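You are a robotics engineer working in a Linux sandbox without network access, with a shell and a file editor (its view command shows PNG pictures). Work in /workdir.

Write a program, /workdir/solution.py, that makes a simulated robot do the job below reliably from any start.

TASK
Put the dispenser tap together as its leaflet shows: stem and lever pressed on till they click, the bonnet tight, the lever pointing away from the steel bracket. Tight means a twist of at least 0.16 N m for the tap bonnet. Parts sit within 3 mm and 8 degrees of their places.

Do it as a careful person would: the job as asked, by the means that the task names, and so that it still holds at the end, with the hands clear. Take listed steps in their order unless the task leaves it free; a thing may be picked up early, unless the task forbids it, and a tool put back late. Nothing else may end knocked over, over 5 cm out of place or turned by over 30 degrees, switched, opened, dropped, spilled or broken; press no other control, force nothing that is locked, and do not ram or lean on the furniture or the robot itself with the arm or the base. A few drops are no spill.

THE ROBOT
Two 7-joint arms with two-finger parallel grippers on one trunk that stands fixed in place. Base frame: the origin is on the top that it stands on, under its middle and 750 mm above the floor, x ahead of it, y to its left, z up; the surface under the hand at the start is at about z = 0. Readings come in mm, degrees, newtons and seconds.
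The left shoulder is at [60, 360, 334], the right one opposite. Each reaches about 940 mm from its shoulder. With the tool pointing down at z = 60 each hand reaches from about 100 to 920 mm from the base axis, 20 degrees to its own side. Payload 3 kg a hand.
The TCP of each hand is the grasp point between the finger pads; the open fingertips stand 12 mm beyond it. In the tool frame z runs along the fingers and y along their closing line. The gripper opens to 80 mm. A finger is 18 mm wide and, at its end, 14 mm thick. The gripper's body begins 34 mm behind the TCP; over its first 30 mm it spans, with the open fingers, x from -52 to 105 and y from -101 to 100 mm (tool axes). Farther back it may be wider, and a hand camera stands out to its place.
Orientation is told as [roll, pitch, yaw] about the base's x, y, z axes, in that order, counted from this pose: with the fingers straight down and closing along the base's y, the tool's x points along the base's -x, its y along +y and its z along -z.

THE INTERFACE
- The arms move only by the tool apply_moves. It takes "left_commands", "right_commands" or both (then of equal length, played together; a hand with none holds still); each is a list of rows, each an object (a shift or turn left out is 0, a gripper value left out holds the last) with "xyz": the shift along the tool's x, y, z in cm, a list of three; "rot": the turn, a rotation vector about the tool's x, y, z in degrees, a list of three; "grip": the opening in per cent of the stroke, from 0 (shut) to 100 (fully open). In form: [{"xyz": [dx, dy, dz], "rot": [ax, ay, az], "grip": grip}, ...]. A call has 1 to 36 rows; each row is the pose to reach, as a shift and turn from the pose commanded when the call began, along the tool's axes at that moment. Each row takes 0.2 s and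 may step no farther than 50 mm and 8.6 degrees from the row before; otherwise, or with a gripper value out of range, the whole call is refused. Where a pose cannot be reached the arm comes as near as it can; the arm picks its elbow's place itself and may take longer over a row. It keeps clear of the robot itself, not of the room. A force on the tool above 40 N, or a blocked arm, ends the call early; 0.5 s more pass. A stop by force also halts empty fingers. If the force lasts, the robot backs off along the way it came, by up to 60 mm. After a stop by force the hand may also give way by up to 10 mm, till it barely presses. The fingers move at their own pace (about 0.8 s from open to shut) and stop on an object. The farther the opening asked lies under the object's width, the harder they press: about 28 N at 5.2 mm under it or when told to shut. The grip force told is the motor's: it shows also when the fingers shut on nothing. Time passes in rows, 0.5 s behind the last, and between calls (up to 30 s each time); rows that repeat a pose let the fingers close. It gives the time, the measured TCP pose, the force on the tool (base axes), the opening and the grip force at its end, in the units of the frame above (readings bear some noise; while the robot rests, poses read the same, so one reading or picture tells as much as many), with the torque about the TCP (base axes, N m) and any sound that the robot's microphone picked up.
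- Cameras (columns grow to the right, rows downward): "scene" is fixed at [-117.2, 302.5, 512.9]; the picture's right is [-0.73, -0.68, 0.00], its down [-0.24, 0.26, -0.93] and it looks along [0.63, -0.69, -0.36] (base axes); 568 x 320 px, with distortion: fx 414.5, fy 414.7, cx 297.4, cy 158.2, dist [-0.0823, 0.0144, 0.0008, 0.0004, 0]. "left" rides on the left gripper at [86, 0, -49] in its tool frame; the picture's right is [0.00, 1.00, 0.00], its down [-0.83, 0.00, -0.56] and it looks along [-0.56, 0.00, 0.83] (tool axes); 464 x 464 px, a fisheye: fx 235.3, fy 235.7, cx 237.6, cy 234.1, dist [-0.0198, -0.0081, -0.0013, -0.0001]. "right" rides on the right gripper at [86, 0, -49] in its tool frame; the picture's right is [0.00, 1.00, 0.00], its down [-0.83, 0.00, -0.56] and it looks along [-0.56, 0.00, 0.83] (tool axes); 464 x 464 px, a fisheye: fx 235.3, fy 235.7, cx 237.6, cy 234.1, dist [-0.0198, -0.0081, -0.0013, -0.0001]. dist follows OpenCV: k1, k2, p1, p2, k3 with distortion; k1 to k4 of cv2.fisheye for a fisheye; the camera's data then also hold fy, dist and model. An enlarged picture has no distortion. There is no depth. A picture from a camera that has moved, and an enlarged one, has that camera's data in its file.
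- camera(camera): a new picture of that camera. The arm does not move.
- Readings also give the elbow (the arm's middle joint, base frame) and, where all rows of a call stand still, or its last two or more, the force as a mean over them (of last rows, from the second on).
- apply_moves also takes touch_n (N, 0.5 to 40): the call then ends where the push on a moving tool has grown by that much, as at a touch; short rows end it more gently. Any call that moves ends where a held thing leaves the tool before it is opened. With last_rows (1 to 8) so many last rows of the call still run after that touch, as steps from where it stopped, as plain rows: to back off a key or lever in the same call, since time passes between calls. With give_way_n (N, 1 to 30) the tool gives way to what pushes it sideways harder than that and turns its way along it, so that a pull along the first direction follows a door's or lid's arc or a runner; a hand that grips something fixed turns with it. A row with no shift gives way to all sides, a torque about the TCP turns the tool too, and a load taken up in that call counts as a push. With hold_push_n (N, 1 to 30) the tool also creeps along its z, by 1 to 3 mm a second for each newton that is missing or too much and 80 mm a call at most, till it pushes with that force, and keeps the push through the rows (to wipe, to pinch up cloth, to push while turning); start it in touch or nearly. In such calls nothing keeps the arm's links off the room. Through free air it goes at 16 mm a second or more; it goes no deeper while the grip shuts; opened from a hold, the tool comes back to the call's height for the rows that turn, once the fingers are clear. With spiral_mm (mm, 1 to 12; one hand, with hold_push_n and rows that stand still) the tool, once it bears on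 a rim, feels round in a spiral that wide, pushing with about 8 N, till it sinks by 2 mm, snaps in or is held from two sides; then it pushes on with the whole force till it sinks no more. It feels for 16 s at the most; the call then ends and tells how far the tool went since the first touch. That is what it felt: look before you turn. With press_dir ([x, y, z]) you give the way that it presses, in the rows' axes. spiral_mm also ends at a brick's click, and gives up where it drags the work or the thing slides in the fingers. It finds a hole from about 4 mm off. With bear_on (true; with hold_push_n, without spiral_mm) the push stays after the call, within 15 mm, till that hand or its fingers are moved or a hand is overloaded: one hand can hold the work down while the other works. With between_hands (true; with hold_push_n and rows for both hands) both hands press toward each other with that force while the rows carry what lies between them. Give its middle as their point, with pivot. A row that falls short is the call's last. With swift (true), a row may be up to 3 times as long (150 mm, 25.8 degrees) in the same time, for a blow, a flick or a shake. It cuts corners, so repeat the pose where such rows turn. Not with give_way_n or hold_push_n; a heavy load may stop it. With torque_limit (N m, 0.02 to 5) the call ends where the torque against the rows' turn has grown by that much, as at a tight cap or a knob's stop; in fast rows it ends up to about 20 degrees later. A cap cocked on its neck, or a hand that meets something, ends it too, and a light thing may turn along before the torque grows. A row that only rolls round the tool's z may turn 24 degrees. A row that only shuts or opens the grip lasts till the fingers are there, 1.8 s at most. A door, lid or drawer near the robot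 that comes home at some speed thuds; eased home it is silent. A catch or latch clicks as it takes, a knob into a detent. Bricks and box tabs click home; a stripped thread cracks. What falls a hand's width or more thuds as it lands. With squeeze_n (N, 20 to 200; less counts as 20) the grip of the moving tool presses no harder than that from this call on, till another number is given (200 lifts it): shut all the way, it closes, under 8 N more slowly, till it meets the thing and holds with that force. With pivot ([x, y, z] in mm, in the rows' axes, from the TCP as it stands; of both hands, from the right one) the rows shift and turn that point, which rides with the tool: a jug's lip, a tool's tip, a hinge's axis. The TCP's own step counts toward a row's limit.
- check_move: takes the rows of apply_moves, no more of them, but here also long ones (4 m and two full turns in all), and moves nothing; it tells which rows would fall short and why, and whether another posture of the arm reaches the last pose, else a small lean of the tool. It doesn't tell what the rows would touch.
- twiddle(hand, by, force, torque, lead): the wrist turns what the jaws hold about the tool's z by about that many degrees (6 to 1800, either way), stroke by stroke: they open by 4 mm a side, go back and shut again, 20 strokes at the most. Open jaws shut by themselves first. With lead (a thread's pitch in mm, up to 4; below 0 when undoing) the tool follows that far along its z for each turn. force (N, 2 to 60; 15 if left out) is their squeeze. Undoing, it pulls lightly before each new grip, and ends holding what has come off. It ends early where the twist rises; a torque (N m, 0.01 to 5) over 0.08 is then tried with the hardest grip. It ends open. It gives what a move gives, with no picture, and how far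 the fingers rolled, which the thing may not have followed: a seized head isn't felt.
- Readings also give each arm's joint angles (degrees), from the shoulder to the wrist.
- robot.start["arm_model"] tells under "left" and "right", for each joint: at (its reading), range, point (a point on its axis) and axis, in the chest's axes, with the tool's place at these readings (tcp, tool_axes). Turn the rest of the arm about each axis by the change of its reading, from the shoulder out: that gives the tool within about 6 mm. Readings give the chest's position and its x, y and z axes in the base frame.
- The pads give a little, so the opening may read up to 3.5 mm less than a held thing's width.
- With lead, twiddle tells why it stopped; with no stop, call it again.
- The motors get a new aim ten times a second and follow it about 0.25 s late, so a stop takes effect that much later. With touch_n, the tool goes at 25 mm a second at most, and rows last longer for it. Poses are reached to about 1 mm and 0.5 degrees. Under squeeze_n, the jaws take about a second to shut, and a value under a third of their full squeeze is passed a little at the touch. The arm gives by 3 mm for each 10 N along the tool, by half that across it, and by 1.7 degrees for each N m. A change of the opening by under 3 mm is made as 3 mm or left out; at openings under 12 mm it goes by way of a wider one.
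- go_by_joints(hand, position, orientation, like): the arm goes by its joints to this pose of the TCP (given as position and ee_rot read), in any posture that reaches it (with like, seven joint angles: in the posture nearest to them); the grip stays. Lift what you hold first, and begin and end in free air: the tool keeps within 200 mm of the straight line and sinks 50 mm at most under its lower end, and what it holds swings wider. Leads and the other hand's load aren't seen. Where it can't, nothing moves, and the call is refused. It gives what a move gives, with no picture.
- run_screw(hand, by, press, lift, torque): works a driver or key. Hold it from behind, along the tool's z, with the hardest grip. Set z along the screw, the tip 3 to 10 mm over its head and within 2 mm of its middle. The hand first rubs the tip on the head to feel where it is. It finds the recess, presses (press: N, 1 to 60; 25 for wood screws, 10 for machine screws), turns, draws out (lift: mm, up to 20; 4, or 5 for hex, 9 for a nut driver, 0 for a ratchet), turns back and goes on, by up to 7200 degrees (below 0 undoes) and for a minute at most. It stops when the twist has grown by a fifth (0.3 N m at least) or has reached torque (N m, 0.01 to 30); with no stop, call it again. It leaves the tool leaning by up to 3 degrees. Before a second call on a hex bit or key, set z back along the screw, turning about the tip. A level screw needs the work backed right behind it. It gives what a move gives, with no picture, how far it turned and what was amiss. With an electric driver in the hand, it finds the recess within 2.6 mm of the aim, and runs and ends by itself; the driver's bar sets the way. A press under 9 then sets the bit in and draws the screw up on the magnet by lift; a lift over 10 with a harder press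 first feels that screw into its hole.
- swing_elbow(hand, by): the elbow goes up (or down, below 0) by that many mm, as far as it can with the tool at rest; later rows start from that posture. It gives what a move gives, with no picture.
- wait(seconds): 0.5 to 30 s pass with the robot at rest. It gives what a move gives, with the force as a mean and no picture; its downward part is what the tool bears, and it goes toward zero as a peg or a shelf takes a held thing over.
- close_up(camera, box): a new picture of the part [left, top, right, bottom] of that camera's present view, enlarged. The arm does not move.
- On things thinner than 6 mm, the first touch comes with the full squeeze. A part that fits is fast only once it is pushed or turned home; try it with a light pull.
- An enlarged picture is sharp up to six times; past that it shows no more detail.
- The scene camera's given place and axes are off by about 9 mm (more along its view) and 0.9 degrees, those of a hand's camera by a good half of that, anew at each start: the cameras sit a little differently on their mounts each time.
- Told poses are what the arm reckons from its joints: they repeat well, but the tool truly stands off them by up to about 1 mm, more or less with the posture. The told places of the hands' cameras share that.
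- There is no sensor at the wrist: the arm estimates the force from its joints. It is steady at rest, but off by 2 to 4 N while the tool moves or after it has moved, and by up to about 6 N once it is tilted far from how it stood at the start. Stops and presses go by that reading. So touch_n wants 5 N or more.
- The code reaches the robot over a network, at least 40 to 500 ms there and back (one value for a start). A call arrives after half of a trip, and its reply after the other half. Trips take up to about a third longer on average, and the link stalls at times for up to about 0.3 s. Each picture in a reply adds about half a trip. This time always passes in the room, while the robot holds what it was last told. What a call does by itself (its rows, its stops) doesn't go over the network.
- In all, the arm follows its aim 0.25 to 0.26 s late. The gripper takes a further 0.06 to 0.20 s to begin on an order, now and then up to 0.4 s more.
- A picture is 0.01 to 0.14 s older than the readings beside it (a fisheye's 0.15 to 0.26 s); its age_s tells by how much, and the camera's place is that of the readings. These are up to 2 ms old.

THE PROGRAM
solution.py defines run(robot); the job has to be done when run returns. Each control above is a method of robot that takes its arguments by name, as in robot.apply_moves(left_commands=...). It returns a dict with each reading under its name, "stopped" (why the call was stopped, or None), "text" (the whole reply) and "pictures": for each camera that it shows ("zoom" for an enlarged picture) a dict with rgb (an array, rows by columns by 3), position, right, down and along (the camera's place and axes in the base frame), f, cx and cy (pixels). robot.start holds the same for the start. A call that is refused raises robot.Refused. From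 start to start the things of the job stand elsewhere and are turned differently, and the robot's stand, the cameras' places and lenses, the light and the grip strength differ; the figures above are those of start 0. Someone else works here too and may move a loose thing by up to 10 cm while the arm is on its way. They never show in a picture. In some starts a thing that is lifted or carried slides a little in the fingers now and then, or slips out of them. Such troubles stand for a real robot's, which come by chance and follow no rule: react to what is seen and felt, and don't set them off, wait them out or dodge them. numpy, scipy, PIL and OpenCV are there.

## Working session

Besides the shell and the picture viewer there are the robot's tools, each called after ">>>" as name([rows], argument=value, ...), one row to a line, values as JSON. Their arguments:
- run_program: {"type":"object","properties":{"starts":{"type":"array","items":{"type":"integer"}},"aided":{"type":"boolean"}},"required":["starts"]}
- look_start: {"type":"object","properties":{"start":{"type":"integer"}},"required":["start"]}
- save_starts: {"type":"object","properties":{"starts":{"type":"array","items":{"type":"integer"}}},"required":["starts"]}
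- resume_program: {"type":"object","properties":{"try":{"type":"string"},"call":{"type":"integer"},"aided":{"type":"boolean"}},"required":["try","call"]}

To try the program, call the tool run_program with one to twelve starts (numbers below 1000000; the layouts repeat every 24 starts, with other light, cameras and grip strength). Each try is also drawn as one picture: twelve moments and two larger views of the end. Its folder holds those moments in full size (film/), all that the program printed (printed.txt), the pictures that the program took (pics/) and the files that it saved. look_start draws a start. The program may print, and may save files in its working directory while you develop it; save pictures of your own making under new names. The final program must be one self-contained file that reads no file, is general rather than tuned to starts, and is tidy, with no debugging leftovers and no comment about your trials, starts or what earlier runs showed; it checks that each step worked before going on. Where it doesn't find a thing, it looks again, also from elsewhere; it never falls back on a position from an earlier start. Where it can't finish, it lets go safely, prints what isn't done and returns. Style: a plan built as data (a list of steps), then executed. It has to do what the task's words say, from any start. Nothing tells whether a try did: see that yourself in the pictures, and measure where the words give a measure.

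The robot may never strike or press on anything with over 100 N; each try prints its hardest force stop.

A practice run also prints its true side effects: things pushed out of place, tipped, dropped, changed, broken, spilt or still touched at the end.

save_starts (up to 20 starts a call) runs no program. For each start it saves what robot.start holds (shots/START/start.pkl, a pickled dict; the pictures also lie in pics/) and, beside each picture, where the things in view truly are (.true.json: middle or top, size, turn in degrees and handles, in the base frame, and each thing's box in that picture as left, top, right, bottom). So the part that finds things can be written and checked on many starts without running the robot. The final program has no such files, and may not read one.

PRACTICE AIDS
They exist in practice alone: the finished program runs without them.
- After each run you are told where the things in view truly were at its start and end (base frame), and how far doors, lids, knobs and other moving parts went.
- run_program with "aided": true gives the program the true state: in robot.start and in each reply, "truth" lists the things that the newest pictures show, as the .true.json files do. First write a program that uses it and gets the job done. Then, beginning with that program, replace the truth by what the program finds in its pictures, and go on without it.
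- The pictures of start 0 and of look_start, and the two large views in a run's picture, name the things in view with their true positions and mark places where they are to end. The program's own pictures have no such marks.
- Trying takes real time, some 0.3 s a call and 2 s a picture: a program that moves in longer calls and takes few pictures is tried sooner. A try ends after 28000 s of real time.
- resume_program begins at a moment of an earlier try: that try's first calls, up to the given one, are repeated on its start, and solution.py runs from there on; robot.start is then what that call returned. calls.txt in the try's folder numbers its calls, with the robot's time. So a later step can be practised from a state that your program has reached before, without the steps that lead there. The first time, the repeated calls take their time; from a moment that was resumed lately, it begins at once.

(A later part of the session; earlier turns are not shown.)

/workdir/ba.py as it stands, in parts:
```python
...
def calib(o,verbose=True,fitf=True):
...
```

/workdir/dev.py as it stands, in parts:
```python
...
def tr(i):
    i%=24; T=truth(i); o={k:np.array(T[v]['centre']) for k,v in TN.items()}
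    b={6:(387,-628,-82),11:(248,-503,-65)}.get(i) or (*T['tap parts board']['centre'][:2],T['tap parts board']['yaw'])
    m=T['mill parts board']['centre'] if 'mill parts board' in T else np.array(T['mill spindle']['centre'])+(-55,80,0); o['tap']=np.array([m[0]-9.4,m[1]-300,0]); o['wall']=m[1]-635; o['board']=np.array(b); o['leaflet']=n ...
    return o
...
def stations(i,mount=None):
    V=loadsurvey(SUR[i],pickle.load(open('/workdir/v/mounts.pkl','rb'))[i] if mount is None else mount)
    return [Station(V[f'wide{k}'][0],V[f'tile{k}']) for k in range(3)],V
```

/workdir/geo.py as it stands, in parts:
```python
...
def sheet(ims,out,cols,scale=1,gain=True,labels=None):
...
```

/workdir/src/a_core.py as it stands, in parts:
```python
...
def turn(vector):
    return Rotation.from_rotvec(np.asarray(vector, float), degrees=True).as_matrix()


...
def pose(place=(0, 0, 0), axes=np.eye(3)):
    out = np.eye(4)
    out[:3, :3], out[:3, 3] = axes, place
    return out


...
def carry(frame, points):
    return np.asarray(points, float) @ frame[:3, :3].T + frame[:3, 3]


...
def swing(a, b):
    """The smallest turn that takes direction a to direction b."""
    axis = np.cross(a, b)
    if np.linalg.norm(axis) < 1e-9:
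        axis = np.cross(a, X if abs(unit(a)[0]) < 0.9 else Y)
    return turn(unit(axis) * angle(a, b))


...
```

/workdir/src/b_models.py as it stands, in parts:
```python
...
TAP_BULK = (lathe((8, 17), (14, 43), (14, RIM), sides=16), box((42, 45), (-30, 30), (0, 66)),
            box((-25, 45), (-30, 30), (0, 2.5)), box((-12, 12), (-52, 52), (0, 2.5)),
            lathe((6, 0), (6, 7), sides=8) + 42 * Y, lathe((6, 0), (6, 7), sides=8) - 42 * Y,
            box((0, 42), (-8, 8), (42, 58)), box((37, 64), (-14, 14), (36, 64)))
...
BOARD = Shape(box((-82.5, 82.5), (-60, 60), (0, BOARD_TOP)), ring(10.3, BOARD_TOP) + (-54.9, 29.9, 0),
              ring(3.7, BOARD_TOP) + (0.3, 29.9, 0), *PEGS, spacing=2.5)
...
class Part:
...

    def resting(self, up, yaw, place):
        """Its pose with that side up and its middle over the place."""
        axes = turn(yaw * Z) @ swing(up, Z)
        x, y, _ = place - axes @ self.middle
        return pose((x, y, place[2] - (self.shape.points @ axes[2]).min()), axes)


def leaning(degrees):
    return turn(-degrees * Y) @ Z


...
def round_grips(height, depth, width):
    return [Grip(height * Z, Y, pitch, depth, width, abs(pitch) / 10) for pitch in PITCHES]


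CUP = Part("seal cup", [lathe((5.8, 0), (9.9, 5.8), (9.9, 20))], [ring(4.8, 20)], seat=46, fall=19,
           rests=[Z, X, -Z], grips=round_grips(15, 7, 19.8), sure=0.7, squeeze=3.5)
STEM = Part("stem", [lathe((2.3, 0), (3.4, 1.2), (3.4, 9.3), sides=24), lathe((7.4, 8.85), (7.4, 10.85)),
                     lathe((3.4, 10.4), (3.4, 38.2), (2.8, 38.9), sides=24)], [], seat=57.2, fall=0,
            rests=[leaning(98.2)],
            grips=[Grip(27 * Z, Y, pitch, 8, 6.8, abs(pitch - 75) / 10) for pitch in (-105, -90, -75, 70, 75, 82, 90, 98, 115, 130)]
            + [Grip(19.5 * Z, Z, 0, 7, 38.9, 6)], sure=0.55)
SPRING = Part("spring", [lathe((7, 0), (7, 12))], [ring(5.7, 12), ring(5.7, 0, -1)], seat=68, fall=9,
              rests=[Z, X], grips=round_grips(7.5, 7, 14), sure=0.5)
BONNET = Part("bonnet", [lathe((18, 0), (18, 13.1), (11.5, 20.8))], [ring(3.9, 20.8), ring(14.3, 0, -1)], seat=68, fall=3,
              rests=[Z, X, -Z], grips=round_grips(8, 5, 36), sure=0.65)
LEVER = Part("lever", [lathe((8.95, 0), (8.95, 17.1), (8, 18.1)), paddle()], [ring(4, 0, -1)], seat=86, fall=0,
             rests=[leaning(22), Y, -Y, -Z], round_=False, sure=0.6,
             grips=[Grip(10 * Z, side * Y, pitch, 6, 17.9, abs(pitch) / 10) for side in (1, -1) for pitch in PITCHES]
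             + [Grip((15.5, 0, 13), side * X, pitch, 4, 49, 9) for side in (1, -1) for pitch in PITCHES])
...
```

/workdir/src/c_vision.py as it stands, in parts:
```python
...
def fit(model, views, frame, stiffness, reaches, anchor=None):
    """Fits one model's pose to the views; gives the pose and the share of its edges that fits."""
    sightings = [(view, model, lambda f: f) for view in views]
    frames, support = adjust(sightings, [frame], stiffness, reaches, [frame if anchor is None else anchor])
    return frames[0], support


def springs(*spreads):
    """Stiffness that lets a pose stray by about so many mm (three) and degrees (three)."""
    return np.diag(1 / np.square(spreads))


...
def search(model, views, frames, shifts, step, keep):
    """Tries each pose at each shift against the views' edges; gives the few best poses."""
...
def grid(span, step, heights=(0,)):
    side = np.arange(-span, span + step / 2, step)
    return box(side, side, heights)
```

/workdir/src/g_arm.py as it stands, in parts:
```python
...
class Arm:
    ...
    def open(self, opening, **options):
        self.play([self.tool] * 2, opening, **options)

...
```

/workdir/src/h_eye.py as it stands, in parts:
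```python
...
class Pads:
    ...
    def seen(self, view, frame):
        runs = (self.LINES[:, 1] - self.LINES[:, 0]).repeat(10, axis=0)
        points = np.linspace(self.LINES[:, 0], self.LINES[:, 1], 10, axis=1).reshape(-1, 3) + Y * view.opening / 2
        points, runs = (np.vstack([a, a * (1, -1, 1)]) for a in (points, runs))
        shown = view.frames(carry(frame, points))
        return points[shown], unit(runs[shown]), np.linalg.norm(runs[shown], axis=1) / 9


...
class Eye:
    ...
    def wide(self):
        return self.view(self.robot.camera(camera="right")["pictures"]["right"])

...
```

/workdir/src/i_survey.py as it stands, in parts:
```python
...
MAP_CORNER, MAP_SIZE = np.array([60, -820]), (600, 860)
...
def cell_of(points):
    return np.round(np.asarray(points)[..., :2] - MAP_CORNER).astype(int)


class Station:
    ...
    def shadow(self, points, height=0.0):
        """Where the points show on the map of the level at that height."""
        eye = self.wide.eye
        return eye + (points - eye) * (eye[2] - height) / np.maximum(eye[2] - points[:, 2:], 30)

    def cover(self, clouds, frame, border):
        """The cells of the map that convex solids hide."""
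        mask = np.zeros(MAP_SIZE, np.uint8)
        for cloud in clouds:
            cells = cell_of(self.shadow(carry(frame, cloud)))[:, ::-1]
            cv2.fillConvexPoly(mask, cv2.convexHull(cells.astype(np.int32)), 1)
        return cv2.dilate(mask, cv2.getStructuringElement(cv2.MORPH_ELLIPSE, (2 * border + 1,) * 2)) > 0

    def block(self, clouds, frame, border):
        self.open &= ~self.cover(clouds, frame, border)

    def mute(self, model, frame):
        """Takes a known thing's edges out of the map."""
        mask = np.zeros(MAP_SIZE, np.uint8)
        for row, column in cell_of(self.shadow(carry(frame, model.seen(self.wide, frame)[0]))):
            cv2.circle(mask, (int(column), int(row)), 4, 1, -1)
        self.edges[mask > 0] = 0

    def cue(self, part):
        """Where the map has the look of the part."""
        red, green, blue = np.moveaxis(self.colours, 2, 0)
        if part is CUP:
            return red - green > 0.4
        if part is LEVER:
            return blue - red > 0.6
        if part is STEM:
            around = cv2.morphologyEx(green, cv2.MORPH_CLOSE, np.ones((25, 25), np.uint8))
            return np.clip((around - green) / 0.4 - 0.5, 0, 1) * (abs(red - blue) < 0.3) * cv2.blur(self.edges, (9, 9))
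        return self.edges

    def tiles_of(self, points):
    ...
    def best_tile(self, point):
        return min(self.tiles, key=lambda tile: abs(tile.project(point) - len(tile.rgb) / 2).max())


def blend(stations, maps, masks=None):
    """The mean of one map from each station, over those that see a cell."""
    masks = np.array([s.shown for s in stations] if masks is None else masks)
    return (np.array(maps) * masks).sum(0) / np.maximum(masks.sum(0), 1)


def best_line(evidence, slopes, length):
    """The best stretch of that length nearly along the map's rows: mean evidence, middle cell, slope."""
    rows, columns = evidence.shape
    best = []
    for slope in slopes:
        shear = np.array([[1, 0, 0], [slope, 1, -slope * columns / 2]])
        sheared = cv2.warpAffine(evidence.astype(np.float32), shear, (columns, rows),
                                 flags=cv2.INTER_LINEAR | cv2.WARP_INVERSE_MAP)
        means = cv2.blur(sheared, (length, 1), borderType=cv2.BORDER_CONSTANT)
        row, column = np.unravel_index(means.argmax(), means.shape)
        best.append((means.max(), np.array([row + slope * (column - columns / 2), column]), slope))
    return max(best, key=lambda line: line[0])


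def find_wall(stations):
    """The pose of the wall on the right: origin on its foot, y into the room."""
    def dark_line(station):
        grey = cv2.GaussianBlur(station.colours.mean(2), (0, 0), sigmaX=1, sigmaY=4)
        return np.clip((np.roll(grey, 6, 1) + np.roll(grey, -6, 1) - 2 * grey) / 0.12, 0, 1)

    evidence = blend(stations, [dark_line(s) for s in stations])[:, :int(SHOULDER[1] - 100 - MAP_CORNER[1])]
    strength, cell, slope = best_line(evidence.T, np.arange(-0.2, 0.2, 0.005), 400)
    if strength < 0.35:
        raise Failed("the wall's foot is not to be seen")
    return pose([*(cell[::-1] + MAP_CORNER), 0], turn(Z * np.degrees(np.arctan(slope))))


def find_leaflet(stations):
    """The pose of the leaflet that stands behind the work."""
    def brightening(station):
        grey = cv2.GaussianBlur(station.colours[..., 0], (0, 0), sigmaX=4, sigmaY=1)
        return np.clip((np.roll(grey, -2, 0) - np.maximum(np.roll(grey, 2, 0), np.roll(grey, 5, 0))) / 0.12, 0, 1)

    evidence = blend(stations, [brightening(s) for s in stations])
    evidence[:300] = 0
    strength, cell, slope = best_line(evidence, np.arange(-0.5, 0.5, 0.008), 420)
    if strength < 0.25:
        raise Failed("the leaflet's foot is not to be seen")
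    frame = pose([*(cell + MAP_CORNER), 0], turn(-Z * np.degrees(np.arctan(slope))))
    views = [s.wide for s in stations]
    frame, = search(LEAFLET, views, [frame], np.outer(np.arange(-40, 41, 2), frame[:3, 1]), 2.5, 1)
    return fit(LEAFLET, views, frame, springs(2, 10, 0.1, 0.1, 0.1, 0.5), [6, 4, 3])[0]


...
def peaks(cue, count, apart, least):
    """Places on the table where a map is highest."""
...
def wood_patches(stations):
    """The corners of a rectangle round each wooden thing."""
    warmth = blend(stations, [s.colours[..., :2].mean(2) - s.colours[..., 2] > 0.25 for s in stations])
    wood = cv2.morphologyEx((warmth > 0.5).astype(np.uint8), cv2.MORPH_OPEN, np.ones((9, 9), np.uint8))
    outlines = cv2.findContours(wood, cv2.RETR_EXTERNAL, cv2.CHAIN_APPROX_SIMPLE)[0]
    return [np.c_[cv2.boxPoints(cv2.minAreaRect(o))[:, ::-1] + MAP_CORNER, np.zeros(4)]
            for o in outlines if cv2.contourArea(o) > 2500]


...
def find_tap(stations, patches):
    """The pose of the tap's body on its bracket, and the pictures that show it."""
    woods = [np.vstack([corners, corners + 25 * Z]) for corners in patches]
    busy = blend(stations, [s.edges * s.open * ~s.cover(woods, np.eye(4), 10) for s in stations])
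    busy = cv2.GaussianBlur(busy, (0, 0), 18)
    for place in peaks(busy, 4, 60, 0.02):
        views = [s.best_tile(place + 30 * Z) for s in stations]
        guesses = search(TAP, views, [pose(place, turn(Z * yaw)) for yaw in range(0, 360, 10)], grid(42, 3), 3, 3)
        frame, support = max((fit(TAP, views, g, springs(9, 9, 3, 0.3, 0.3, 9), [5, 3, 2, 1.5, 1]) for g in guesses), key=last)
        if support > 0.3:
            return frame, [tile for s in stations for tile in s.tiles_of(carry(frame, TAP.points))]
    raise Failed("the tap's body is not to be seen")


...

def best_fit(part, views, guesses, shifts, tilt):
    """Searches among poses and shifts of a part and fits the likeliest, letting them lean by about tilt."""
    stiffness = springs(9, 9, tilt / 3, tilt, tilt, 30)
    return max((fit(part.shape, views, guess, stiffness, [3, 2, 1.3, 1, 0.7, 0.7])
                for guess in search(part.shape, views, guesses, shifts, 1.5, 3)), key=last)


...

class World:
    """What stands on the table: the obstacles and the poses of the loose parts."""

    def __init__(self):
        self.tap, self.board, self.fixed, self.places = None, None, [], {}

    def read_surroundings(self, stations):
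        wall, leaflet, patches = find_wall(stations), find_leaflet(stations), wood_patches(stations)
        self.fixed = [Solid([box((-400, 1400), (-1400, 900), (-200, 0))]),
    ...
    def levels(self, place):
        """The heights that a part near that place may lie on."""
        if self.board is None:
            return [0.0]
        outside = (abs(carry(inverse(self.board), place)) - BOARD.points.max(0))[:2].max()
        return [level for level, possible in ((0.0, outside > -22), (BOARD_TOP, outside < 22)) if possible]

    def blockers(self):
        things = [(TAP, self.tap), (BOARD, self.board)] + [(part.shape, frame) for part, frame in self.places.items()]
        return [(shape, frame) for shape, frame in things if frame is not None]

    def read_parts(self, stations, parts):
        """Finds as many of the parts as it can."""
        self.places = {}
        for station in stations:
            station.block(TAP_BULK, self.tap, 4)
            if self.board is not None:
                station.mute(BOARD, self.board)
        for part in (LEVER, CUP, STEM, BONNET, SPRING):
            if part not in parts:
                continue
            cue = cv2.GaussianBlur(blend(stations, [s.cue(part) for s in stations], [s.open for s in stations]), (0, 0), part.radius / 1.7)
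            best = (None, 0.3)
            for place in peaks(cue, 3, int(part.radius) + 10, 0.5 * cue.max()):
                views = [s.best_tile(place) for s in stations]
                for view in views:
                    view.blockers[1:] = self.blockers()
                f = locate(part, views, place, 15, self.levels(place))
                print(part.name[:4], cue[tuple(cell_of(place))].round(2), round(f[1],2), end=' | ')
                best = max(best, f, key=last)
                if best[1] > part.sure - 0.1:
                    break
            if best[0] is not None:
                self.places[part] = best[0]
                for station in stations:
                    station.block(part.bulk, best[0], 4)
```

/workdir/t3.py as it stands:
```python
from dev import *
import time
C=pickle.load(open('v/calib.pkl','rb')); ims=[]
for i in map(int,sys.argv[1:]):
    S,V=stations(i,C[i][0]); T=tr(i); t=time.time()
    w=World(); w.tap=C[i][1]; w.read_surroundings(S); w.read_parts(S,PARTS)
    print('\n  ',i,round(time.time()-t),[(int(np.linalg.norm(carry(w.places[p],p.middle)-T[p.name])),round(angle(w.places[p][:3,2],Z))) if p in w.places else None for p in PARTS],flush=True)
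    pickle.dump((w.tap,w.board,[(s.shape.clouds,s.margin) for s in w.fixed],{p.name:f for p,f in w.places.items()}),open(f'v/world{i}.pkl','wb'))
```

View /workdir/v/m1.png

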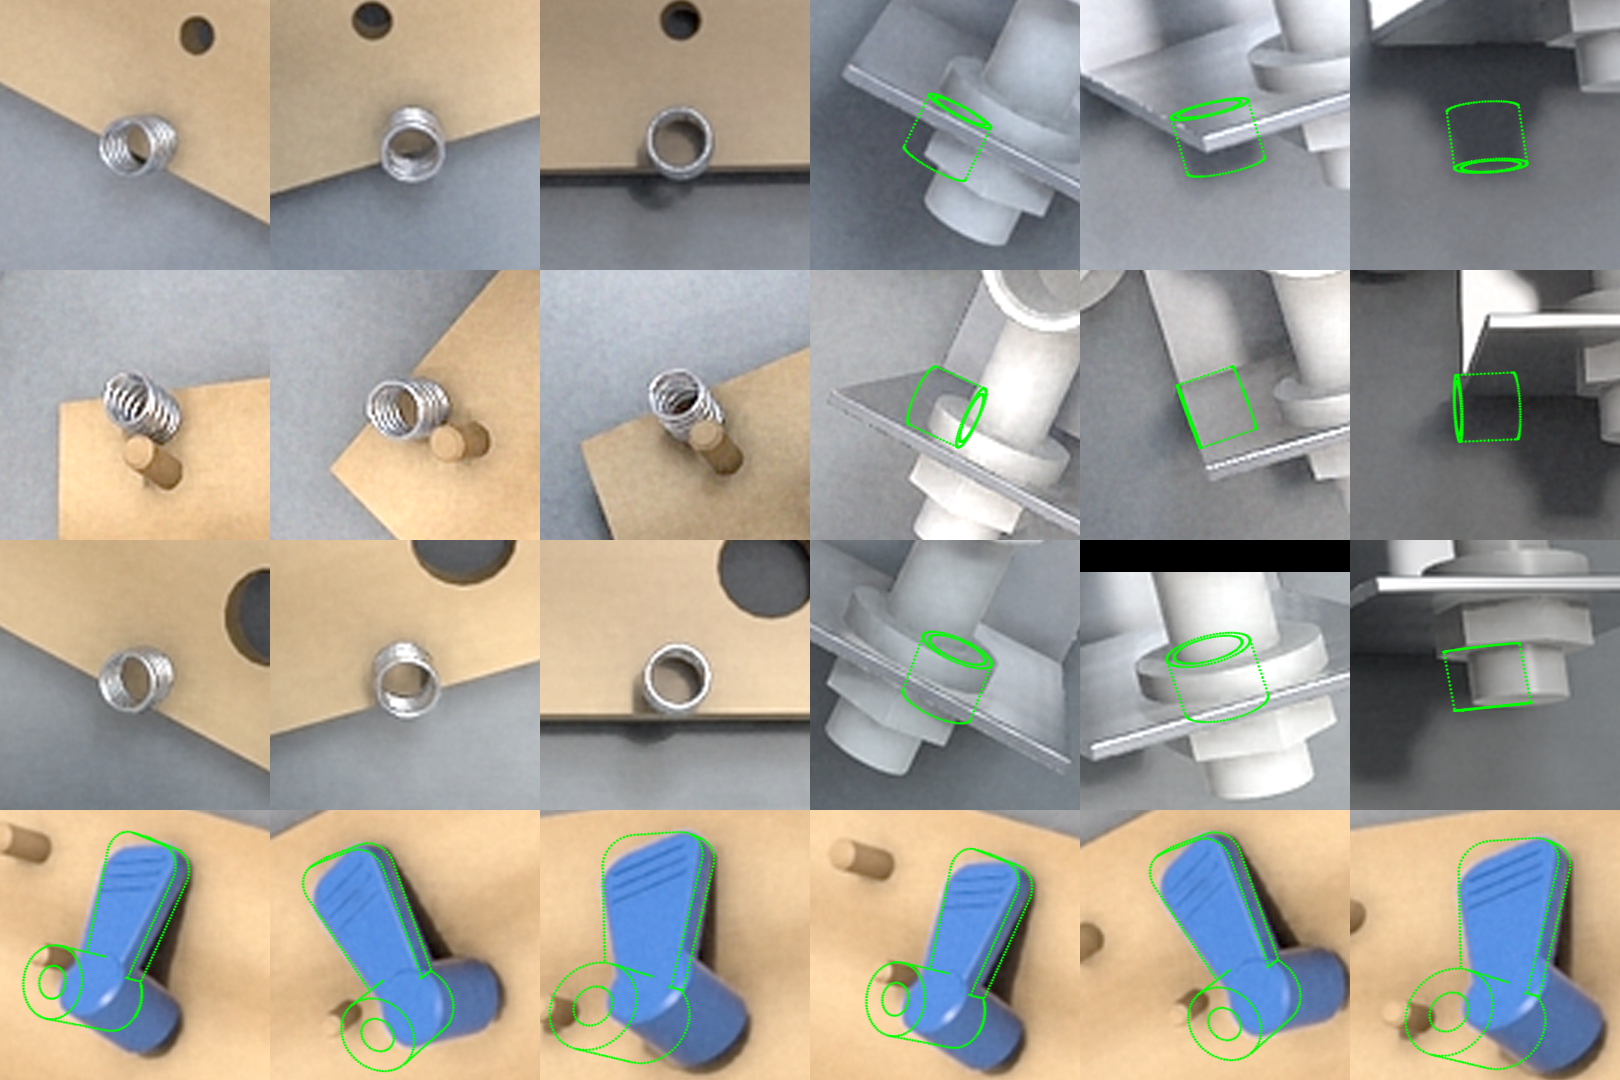

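```bash
cd /workdir && python3 - <<'E'
s=open('src/i_survey.py').read()
old=s[s.index("def best_fit"):s.index("class World")]
new='''def best_fit(part, views, guesses, shifts, step, tilt, keep):
    """Searches among poses and shifts of a part and fits the likeliest, letting them lean by about tilt."""
    stiffness = springs(9, 9, tilt / 3, tilt, tilt, 30)
    return max((fit(part.shape, views, guess, stiffness, [2 * step, 2, 1.3, 1, 0.7, 0.7])
                for guess in search(part.shape, views, guesses, shifts, step, keep)), key=last)


def locate_resting(part, views, place, levels, up):
    """The likeliest pose of a part that lies near the place with that side up, and how well it fits."""
    yaws = [0] if part.round and abs(up[2]) > 0.99 else range(0, 360, 12)
    guesses = [part.resting(up, yaw, (*place[:2], level)) for yaw in yaws for level in levels]
    return best_fit(part, views, guesses, grid(15, 1.5), 1.5, 0.5, 3)


def locate_any(part, views, place, levels):
    """The same for a part that has fallen over or leans on something."""
    heights = np.arange(0, levels[-1] - levels[0] + 8, 3.5)
    slants = [np.eye(3)] if part.round else [turn(Z * roll) for roll in range(0, 360, 20)]
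    guesses = [part.lying(turn(Z * yaw) @ turn(Y * tilt) @ slant, (*place[:2], levels[0]))
               for tilt in range(0, 181, 18) for slant in slants
               for yaw in np.linspace(0, 360, int(20 * np.sin(np.radians(tilt))) + 1, endpoint=False)]
    frame, support = best_fit(part, views, guesses, grid(10, 2.5, heights), 2.5, 15, 10)
    found = [locate_resting(part, views, place, levels, up) for up in part.rests]
    return max([found[0], (frame, support - 0.08)] + [(f, s - 0.04) for f, s in found[1:]], key=last)


'''
s=s.replace(old,new)
old=s[s.index("    def mute"):s.index("    def cue")]
s=s.replace(old,'')
old=s[s.index("    def read_parts"):]
new='''    def read_parts(self, stations, parts):
        """Finds as many of the parts as it can, the most striking first."""
        self.places = {}
        for station in stations:
            station.block(TAP_BULK, self.tap, 4)
        for part in [part for part in (LEVER, CUP, STEM, BONNET, SPRING) if part in parts]:
            frame = self.find(part, stations)
            if frame is not None:
                self.places[part] = frame
                for station in stations:
                    station.block(part.bulk, frame, 4)

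    def find(self, part, stations):
        cue = blend([s.cue(part) for s in stations], [s.open for s in stations])
        cue = cv2.GaussianBlur(cue, (0, 0), part.radius / 1.7)
        places = peaks(cue, 5, int(part.radius) + 8, max(0.6 * cue.max(), 0.05))
        for usual, least in ((True, part.sure), (False, part.sure - 0.15)):
            for place in places:
                views = [s.best_tile(place) for s in stations]
                for view in views:
                    view.blockers[1:] = self.blockers()
                frame, support = (locate_resting(part, views, place, self.levels(place), part.rests[0]) if usual
                                  else locate_any(part, views, place, self.levels(place)))
                print(part.name[:4], cue[tuple(cell_of(place))].round(2), round(support,2), '' if usual else 'ANY', end=' | ')
                if support > least:
                    return frame
        return None
'''
s=s.replace(old,new)
old=s[s.index("def blend"):s.index("def best_line")]
s=s.replace(old,'''def blend(maps, masks):
    """The mean of one map from each station, over those that see a cell; what only one sees counts half."""
    return (np.array(maps) * masks).sum(0) / np.maximum(np.sum(masks, axis=0), 2)


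''')
s=s.replace("blend(stations, [dark_line(s) for s in stations])","blend([dark_line(s) for s in stations], [s.shown for s in stations])")
s=s.replace("blend(stations, [brightening(s) for s in stations])","blend([brightening(s) for s in stations], [s.shown for s in stations])")
s=s.replace("blend(stations, [s.colours[..., :2].mean(2) - s.colours[..., 2] > 0.25 for s in stations])","blend([s.colours[..., :2].mean(2) - s.colours[..., 2] > 0.25 for s in stations], [s.shown for s in stations])")
s=s.replace("(warmth > 0.5)","(warmth > 0.45)")
s=s.replace("blend(stations, [s.edges * s.open * ~s.cover(woods, np.eye(4), 10) for s in stations])","blend([s.edges for s in stations], [s.open & ~s.cover(woods, np.eye(4), 10) for s in stations])")
open('src/i_survey.py','w').write(s)
s=open('src/b_models.py').read()
old=s[s.index("    def resting"):s.index("def leaning")]
s=s.replace(old,'''    def lying(self, axes, place):
        """Its pose with those axes, its middle over the place and its lowest point level with it."""
        x, y, _ = place - axes @ self.middle
        return pose((x, y, place[2] - (self.shape.points @ axes[2]).min()), axes)

    def resting(self, up, yaw, place):
        return self.lying(turn(yaw * Z) @ swing(up, Z), place)


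''')
s=s.replace("round_grips(7.5, 7, 14), sure=0.5","round_grips(7.5, 7, 14), sure=0.47").replace("6)], sure=0.55)","6)], sure=0.5)")
open('src/b_models.py','w').write(s)
E
export OMP_NUM_THREADS=1 OPENBLAS_NUM_THREADS=1; python3 t3.py $(seq 0 11) > v/a.txt 2>&1 & python3 t3.py $(seq 12 23) > v/b.txt 2>&1; wait; cat v/a.txt v/b.txt
```

```text
leve 0.37 0.76  | seal 0.63 0.86  | stem 0.36 0.66  | bonn 0.54 0.93  | spri 0.88 0.56  | 
   0 4 [(0, 0), (0, 98), (0, 0), (0, 0), (0, 22)]
leve 0.39 0.63  | seal 0.54 0.78  | stem 0.31 0.65  | bonn 0.55 0.82  | spri 0.84 0.24  | spri 0.84 0.57  | 
   1 4 [(0, 0), (0, 98), (0, 0), (0, 0), (1, 22)]
leve 0.41 0.73  | seal 0.67 0.71  | stem 0.35 0.7  | bonn 0.6 0.79  | spri 0.92 0.6  | 
   2 4 [(0, 0), (1, 98), (0, 0), (1, 0), (0, 22)]
leve 0.39 0.55  | leve 0.39 0.71 ANY | seal 0.65 0.88  | stem 0.32 0.62  | bonn 0.54 0.88  | spri 0.85 0.55  | 
   3 35 [(0, 0), (0, 98), (0, 0), (0, 0), (1, 4)]
leve 0.37 0.72  | seal 0.57 0.9  | stem 0.31 0.71  | bonn 0.62 0.87  | spri 0.9 0.58  | 
   4 4 [(0, 0), (0, 98), (2, 0), (0, 0), (0, 22)]
leve 0.41 0.78  | seal 0.56 0.85  | stem 0.31 0.69  | bonn 0.64 0.86  | spri 0.91 0.5  | 
   5 4 [(0, 0), (1, 98), (2, 0), (1, 0), (1, 22)]
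leve 0.42 0.28  | leve 0.42 0.35 ANY | seal 0.56 0.85  | stem 0.39 0.65  | bonn 0.66 0.28  | bonn 0.54 0.42  | bonn 0.54 0.24  | bonn 0.54 0.88  | spri 0.89 0.32  | spri 0.88 0.48  | 
   6 32 [(0, 0), (0, 98), (1, 0), (0, 0), None]
leve 0.43 0.68  | seal 0.57 0.8  | stem 0.31 0.6  | bonn 0.6 0.84  | spri 0.84 0.56  | 
   7 4 [(1, 0), (1, 98), (3, 0), (1, 0), (1, 22)]
leve 0.36 0.79  | seal 0.64 0.83  | stem 0.32 0.69  | bonn 0.59 0.91  | spri 0.81 0.56  | 
   8 4 [(0, 0), (0, 98), (0, 0), (0, 0), (0, 22)]
leve 0.41 0.36  | leve 0.41 0.64 ANY | seal 0.65 0.89  | stem 0.37 0.5  | stem 0.24 0.35  | stem 0.37 0.5 ANY | bonn 0.61 0.26  | bonn 0.54 0.92  | spri 0.93 0.61  | 
   9 40 [(0, 0), (2, 98), (1, 0), (0, 0), (1, 46)]
leve 0.4 0.71  | seal 0.62 0.88  | stem 0.37 0.49  | stem 0.37 0.5 ANY | bonn 0.6 0.84  | spri 0.81 0.59  | 
   10 8 [(2, 0), (4, 99), (3, 0), (1, 0), (2, 22)]
leve 0.42 0.72  | seal 0.55 0.74  | stem 0.33 0.64  | bonn 0.6 0.31  | bonn 0.58 0.23  | bonn 0.57 0.17  | bonn 0.54 0.19  | bonn 0.54 0.21  | bonn 0.6 0.32 ANY | bonn 0.58 0.29 ANY | bonn 0.57 0.23 ANY | bonn 0.54 0.29 ANY | bonn 0.54 0.27 ANY | spri 0.92 0.59  | 
   11 35 [(1, 0), (1, 98), (24, 0), None, (2, 22)]
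leve 0.41 0.48  | leve 0.41 0.7 ANY | seal 0.47 0.78  | stem 0.32 0.66  | bonn 0.6 0.4  | bonn 0.53 0.37  | bonn 0.48 0.23  | bonn 0.48 0.17  | bonn 0.46 0.21  | bonn 0.6 0.48 ANY | bonn 0.53 0.44 ANY | bonn 0.48 0.3 ANY | bonn 0.48 0.29 ANY | bonn 0.46 0.36 ANY | spri 0.89 0.57  | 
   12 66 [(2, 0), (2, 98), (3, 0), None, (1, 3)]
leve 0.4 0.7  | seal 0.54 0.88  | stem 0.35 0.61  | bonn 0.56 0.73  | spri 0.87 0.6  | 
   13 4 [(0, 0), (1, 98), (2, 0), (2, 0), (1, 22)]
leve 0.42 0.77  | seal 0.61 0.89  | stem 0.31 0.63  | bonn 0.61 0.86  | spri 0.87 0.61  | 
   14 5 [(1, 0), (0, 98), (1, 0), (0, 0), (1, 22)]
leve 0.38 0.76  | seal 0.56 0.91  | stem 0.32 0.66  | bonn 0.57 0.93  | spri 0.89 0.58  | 
   15 4 [(1, 0), (1, 98), (1, 0), (1, 0), (0, 22)]
leve 0.42 0.77  | seal 0.58 0.85  | stem 0.3 0.67  | bonn 0.65 0.82  | spri 0.85 0.6  | 
   16 4 [(0, 0), (0, 98), (2, 0), (1, 0), (1, 22)]
leve 0.39 0.5  | leve 0.39 0.7 ANY | seal 0.59 0.78  | stem 0.28 0.67  | bonn 0.66 0.82  | spri 0.87 0.52  | 
   17 37 [(0, 0), (0, 98), (1, 0), (1, 0), (0, 5)]
leve 0.39 0.5  | leve 0.39 0.75 ANY | seal 0.56 0.82  | stem 0.28 0.67  | bonn 0.58 0.92  | spri 0.85 0.55  | 
   18 37 [(1, 0), (1, 98), (2, 0), (1, 0), (1, 3)]
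leve 0.43 0.79  | seal 0.56 0.84  | stem 0.37 0.65  | bonn 0.6 0.29  | bonn 0.55 0.91  | spri 0.92 0.53  | 
   19 5 [(0, 0), (0, 98), (1, 0), (0, 0), (0, 22)]
leve 0.4 0.7  | seal 0.58 0.72  | stem 0.3 0.55  | bonn 0.62 0.83  | spri 0.87 0.56  | 
   20 4 [(1, 0), (1, 98), (1, 0), (0, 0), (0, 22)]
leve 0.39 0.83  | seal 0.58 0.84  | stem 0.3 0.67  | bonn 0.6 0.9  | spri 0.88 0.5  | 
   21 4 [(1, 0), (1, 98), (1, 0), (1, 0), (0, 22)]
leve 0.16 0.68  | seal 0.51 0.78  | stem 0.34 0.67  | bonn 0.55 0.88  | spri 0.85 0.5  | 
   22 4 [(0, 0), (1, 99), (2, 0), (1, 0), (1, 22)]
leve 0.4 0.76  | seal 0.6 0.85  | stem 0.33 0.34  | stem 0.31 0.68  | bonn 0.68 0.84  | spri 0.91 0.5  | 
   23 6 [(0, 0), (0, 98), (1, 0), (0, 0), (0, 22)]
```

```bash
cd /workdir && python3 - <<'E'
s=open('src/i_survey.py').read()
old=s[s.index("def best_fit"):s.index("class World")]
new='''def fit_part(part, views, guess, reach, tilt):
    return fit(part.shape, views, guess, springs(9, 9, tilt / 3, tilt, tilt, 30), [reach, 2, 1.3, 1, 0.7, 0.7])


def or_leaning(part, views, frame, support):
    """The fit of a part at rest, or that of a leaning one where this is clearly better."""
    leaning_frame, leaning_support = fit_part(part, views, fit_part(part, views, frame, 4, 30)[0], 2, 30)
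    return max((frame, support), (leaning_frame, leaning_support - 0.08), key=last)


def locate_resting(part, views, place, levels, up):
    """The likeliest pose of a part that lies near the place with that side up, and how well it fits."""
    yaws = [0] if part.round and abs(up[2]) > 0.99 else range(0, 360, 12)
    guesses = [part.resting(up, yaw, (*place[:2], level)) for yaw in yaws for level in levels]
    guesses = search(part.shape, views, guesses, grid(15, 1.5), 1.5, 4)
    return or_leaning(part, views, *max((fit_part(part, views, g, 3, 0.5) for g in guesses), key=last))


def locate_any(part, views, place, levels):
    """The same for a part that has fallen over or leans on something."""
    heights = np.arange(0, levels[-1] - levels[0] + 8, 3.5)
    slants = [np.eye(3)] if part.round else [turn(Z * roll) for roll in range(0, 360, 20)]
    guesses = [part.lying(turn(Z * yaw) @ turn(Y * tilt) @ slant, (*place[:2], levels[0]))
               for tilt in range(0, 181, 18) for slant in slants
               for yaw in np.linspace(0, 360, int(20 * np.sin(np.radians(tilt))) + 1, endpoint=False)]
    guesses = search(part.shape, views, guesses, grid(10, 2.5, heights), 2.5, 10)
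    frame, support = max((fit_part(part, views, g, 5, 15) for g in guesses), key=last)
    found = [locate_resting(part, views, place, levels, up) for up in part.rests]
    return max([found[0], (frame, support - 0.08)] + [(f, s - 0.04) for f, s in found[1:]], key=last)


'''
s=s.replace(old,new)
s=s.replace('''    def cue(self''','''    def mute(self, model, frame):
        """Weakens a known thing's edges in the map."""
        mask = np.zeros(MAP_SIZE, np.uint8)
        for row, column in cell_of(self.shadow(carry(frame, model.seen(self.wide, frame)[0]))):
            cv2.circle(mask, (int(column), int(row)), 4, 1, -1)
        self.edges[mask > 0] *= 0.5

    def cue(self''')
s=s.replace("        return self.edges\n","        return self.edges * np.clip(2 - abs(red - blue) / 0.25, 0, 1)\n")
s=s.replace('''            station.block(TAP_BULK, self.tap, 4)
''','''            station.block(TAP_BULK, self.tap, 4)
            if self.board is not None:
                station.mute(BOARD, self.board)
''')
s=s.replace('''        places = peaks(cue, 5, int(part.radius) + 8, max(0.6 * cue.max(), 0.05))
''','''        eye = np.mean([s.wide.eye for s in stations], axis=0)
        places = [place + (eye - place) * (np.mean(self.levels(place)) + 9) / eye[2]
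                  for place in peaks(cue, 5, int(part.radius) + 8, max(0.6 * cue.max(), 0.05))]
''')
s=s.replace("cue[tuple(cell_of(place))].round(2), ","")
open('src/i_survey.py','w').write(s)
E
export OMP_NUM_THREADS=1 OPENBLAS_NUM_THREADS=1; python3 t3.py $(seq 0 11) > v/a.txt 2>&1 & python3 t3.py $(seq 12 23) > v/b.txt 2>&1; wait; cat v/a.txt v/b.txt | tr -s ' ' | paste - -
```

```text
leve 0.76 | seal 0.87 | stem 0.66 | bonn 0.93 | spri 0.55 | 	 0 5 [(0, 0), (0, 98), (0, 0), (0, 0), (0, 22)]
leve 0.7 | seal 0.78 | stem 0.65 | bonn 0.82 | spri 0.58 | 	 1 5 [(0, 0), (0, 98), (0, 0), (0, 0), (1, 29)]
leve 0.73 | seal 0.71 | stem 0.7 | bonn 0.79 | spri 0.56 | 	 2 6 [(1, 0), (1, 98), (0, 10), (1, 0), (0, 22)]
leve 0.7 | seal 0.87 | stem 0.62 | bonn 0.88 | spri 0.55 | 	 3 6 [(0, 0), (0, 98), (0, 0), (0, 0), (1, 4)]
leve 0.72 | seal 0.9 | stem 0.71 | bonn 0.87 | spri 0.29 | spri 0.21 | spri 1.0 | 	 4 6 [(0, 0), (0, 98), (53, 0), (0, 0), (0, 22)]
leve 0.78 | seal 0.85 | stem 0.69 | bonn 0.86 | spri 0.28 | spri 0.36 | spri 0.54 | 	 5 6 [(0, 0), (1, 98), (2, 13), (1, 0), (1, 22)]
leve 0.77 | seal 0.85 | stem 0.65 | bonn 0.88 | spri 0.52 | 	 6 5 [(0, 0), (0, 98), (1, 8), (0, 0), (0, 22)]
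leve 0.67 | seal 0.82 | stem 0.61 | bonn 0.84 | spri 0.57 | 	 7 5 [(1, 0), (1, 98), (3, 0), (1, 0), (1, 22)]
leve 0.79 | seal 0.83 | stem 0.69 | bonn 0.91 | spri 0.56 | 	 8 5 [(0, 0), (0, 98), (1, 0), (0, 0), (0, 22)]
leve 0.33 | leve 0.64 ANY | seal 0.89 | stem 0.67 | bonn 0.92 | spri 0.62 | 	 9 40 [(0, 0), (0, 98), (56, 15), (0, 0), (1, 46)]
leve 0.72 | seal 0.88 | stem 0.56 | bonn 0.84 | spri 0.23 | spri 0.59 | 	 10 6 [(2, 0), (2, 98), (3, 0), (1, 0), (2, 22)]
leve 0.72 | seal 0.74 | stem 0.64 | bonn 0.17 | bonn 0.18 | bonn 0.2 | bonn 0.23 | bonn 0.23 | bonn 0.27 ANY | bonn 0.29 ANY | bonn 0.26 ANY | bonn 0.31 ANY | bonn 0.32 ANY | spri 0.2 | spri 0.27 | spri 0.29 | spri 0.23 | spri 0.45 | spri 0.37 ANY | 	 11 45 [(1, 0), (1, 98), (160, 90), None, (2, 22)]
leve 0.7 | seal 0.77 | stem 0.66 | bonn 0.43 | bonn 0.24 | bonn 0.21 | bonn 0.28 | bonn 0.2 | bonn 0.46 ANY | bonn 0.35 ANY | bonn 0.23 ANY | bonn 0.29 ANY | bonn 0.29 ANY | spri 0.7 | 	 12 39 [(2, 0), (2, 98), (3, 10), None, (1, 3)]
leve 0.7 | seal 0.87 | stem 0.61 | bonn 0.73 | spri 0.6 | 	 13 5 [(0, 0), (1, 98), (2, 0), (2, 0), (1, 22)]
leve 0.77 | seal 0.89 | stem 0.65 | bonn 0.86 | spri 0.69 | 	 14 6 [(1, 0), (0, 98), (1, 12), (0, 0), (1, 22)]
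leve 0.76 | seal 0.91 | stem 0.66 | bonn 0.93 | spri 0.58 | 	 15 5 [(1, 0), (1, 98), (2, 11), (1, 0), (0, 22)]
leve 0.77 | seal 0.85 | stem 0.67 | bonn 0.82 | spri 0.56 | 	 16 5 [(0, 0), (0, 98), (3, 14), (1, 0), (1, 22)]
leve 0.69 | seal 0.78 | stem 0.67 | bonn 0.82 | spri 0.54 | 	 17 5 [(0, 0), (0, 98), (0, 14), (1, 0), (0, 4)]
leve 0.75 | seal 0.82 | stem 0.67 | bonn 0.92 | spri 0.56 | 	 18 6 [(1, 0), (1, 98), (3, 0), (1, 0), (1, 3)]
leve 0.79 | seal 0.84 | stem 0.65 | bonn 0.91 | spri 0.62 | 	 19 5 [(0, 0), (0, 98), (0, 14), (0, 0), (0, 22)]
leve 0.7 | seal 0.72 | stem 0.57 | bonn 0.83 | spri 0.55 | 	 20 5 [(1, 0), (4, 110), (2, 0), (0, 0), (0, 22)]
leve 0.82 | seal 0.84 | stem 0.67 | bonn 0.9 | spri 0.54 | 	 21 5 [(1, 0), (1, 98), (3, 8), (1, 0), (0, 22)]
leve 0.72 | seal 0.78 | stem 0.67 | bonn 0.88 | spri 0.56 | 	 22 5 [(0, 0), (1, 99), (2, 14), (1, 0), (0, 15)]
leve 0.76 | seal 0.85 | stem 0.68 | bonn 0.84 | spri 0.3 | spri 0.49 | 	 23 5 [(0, 0), (0, 98), (1, 0), (0, 0), (0, 22)]
```

```bash
cd /workdir && cat > t4.py <<'E'
from dev import *
C=pickle.load(open('v/calib.pkl','rb')); ims=[]
for i in (11,12):
    S,V=stations(i,C[i][0]); T=tr(i); print(T)
    w=World(); w.tap=C[i][1]; w.read_surroundings(S); w.read_parts(S,[CUP,STEM])
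    for s in S:
        im=np.clip(np.exp(s.colours)*150,0,255)*(0.5+0.5*s.open[...,None])
        ims.append(im[20:460,120:600][::-1,::-1])
    c=blend([s.edges for s in S],[s.open for s in S]); ims.append((c*255)[20:460,120:600][::-1,::-1,None].repeat(3,2))
sheet(ims,'v/m1.png',4,gain=False)
E
python3 t4.py
```

```text
{'seal cup': array([ 241., -334.,   10.]), 'stem': array([ 462., -468.,    6.]), 'spring': array([ 223., -575.,   20.]), 'bonnet': array([ 338., -361.,   12.]), 'lever': array([ 455., -524.,    6.]), 'tap': array([ 338.6, -315. ,    0. ]), 'wall': -650.0, 'board': array([ 248, -503,  -65]), 'leaflet': array([ 623, -368,  -85])}
seal 0.74  | stem 0.64  | {'seal cup': array([ 405., -179.,   10.]), 'stem': array([ 490., -363.,    6.]), 'spring': array([ 231., -212.,    6.]), 'bonnet': array([ 402., -428.,   19.]), 'lever': array([ 262., -459.,   10.]), 'tap': array([ 338.6, -215. ,    0. ]), 'wall': -550.0, 'board': array([ 331., -433.,  -89.]), 'leaflet': array([ 636, -307,  -91])}
seal 0.77  | stem 0.66  | 
```

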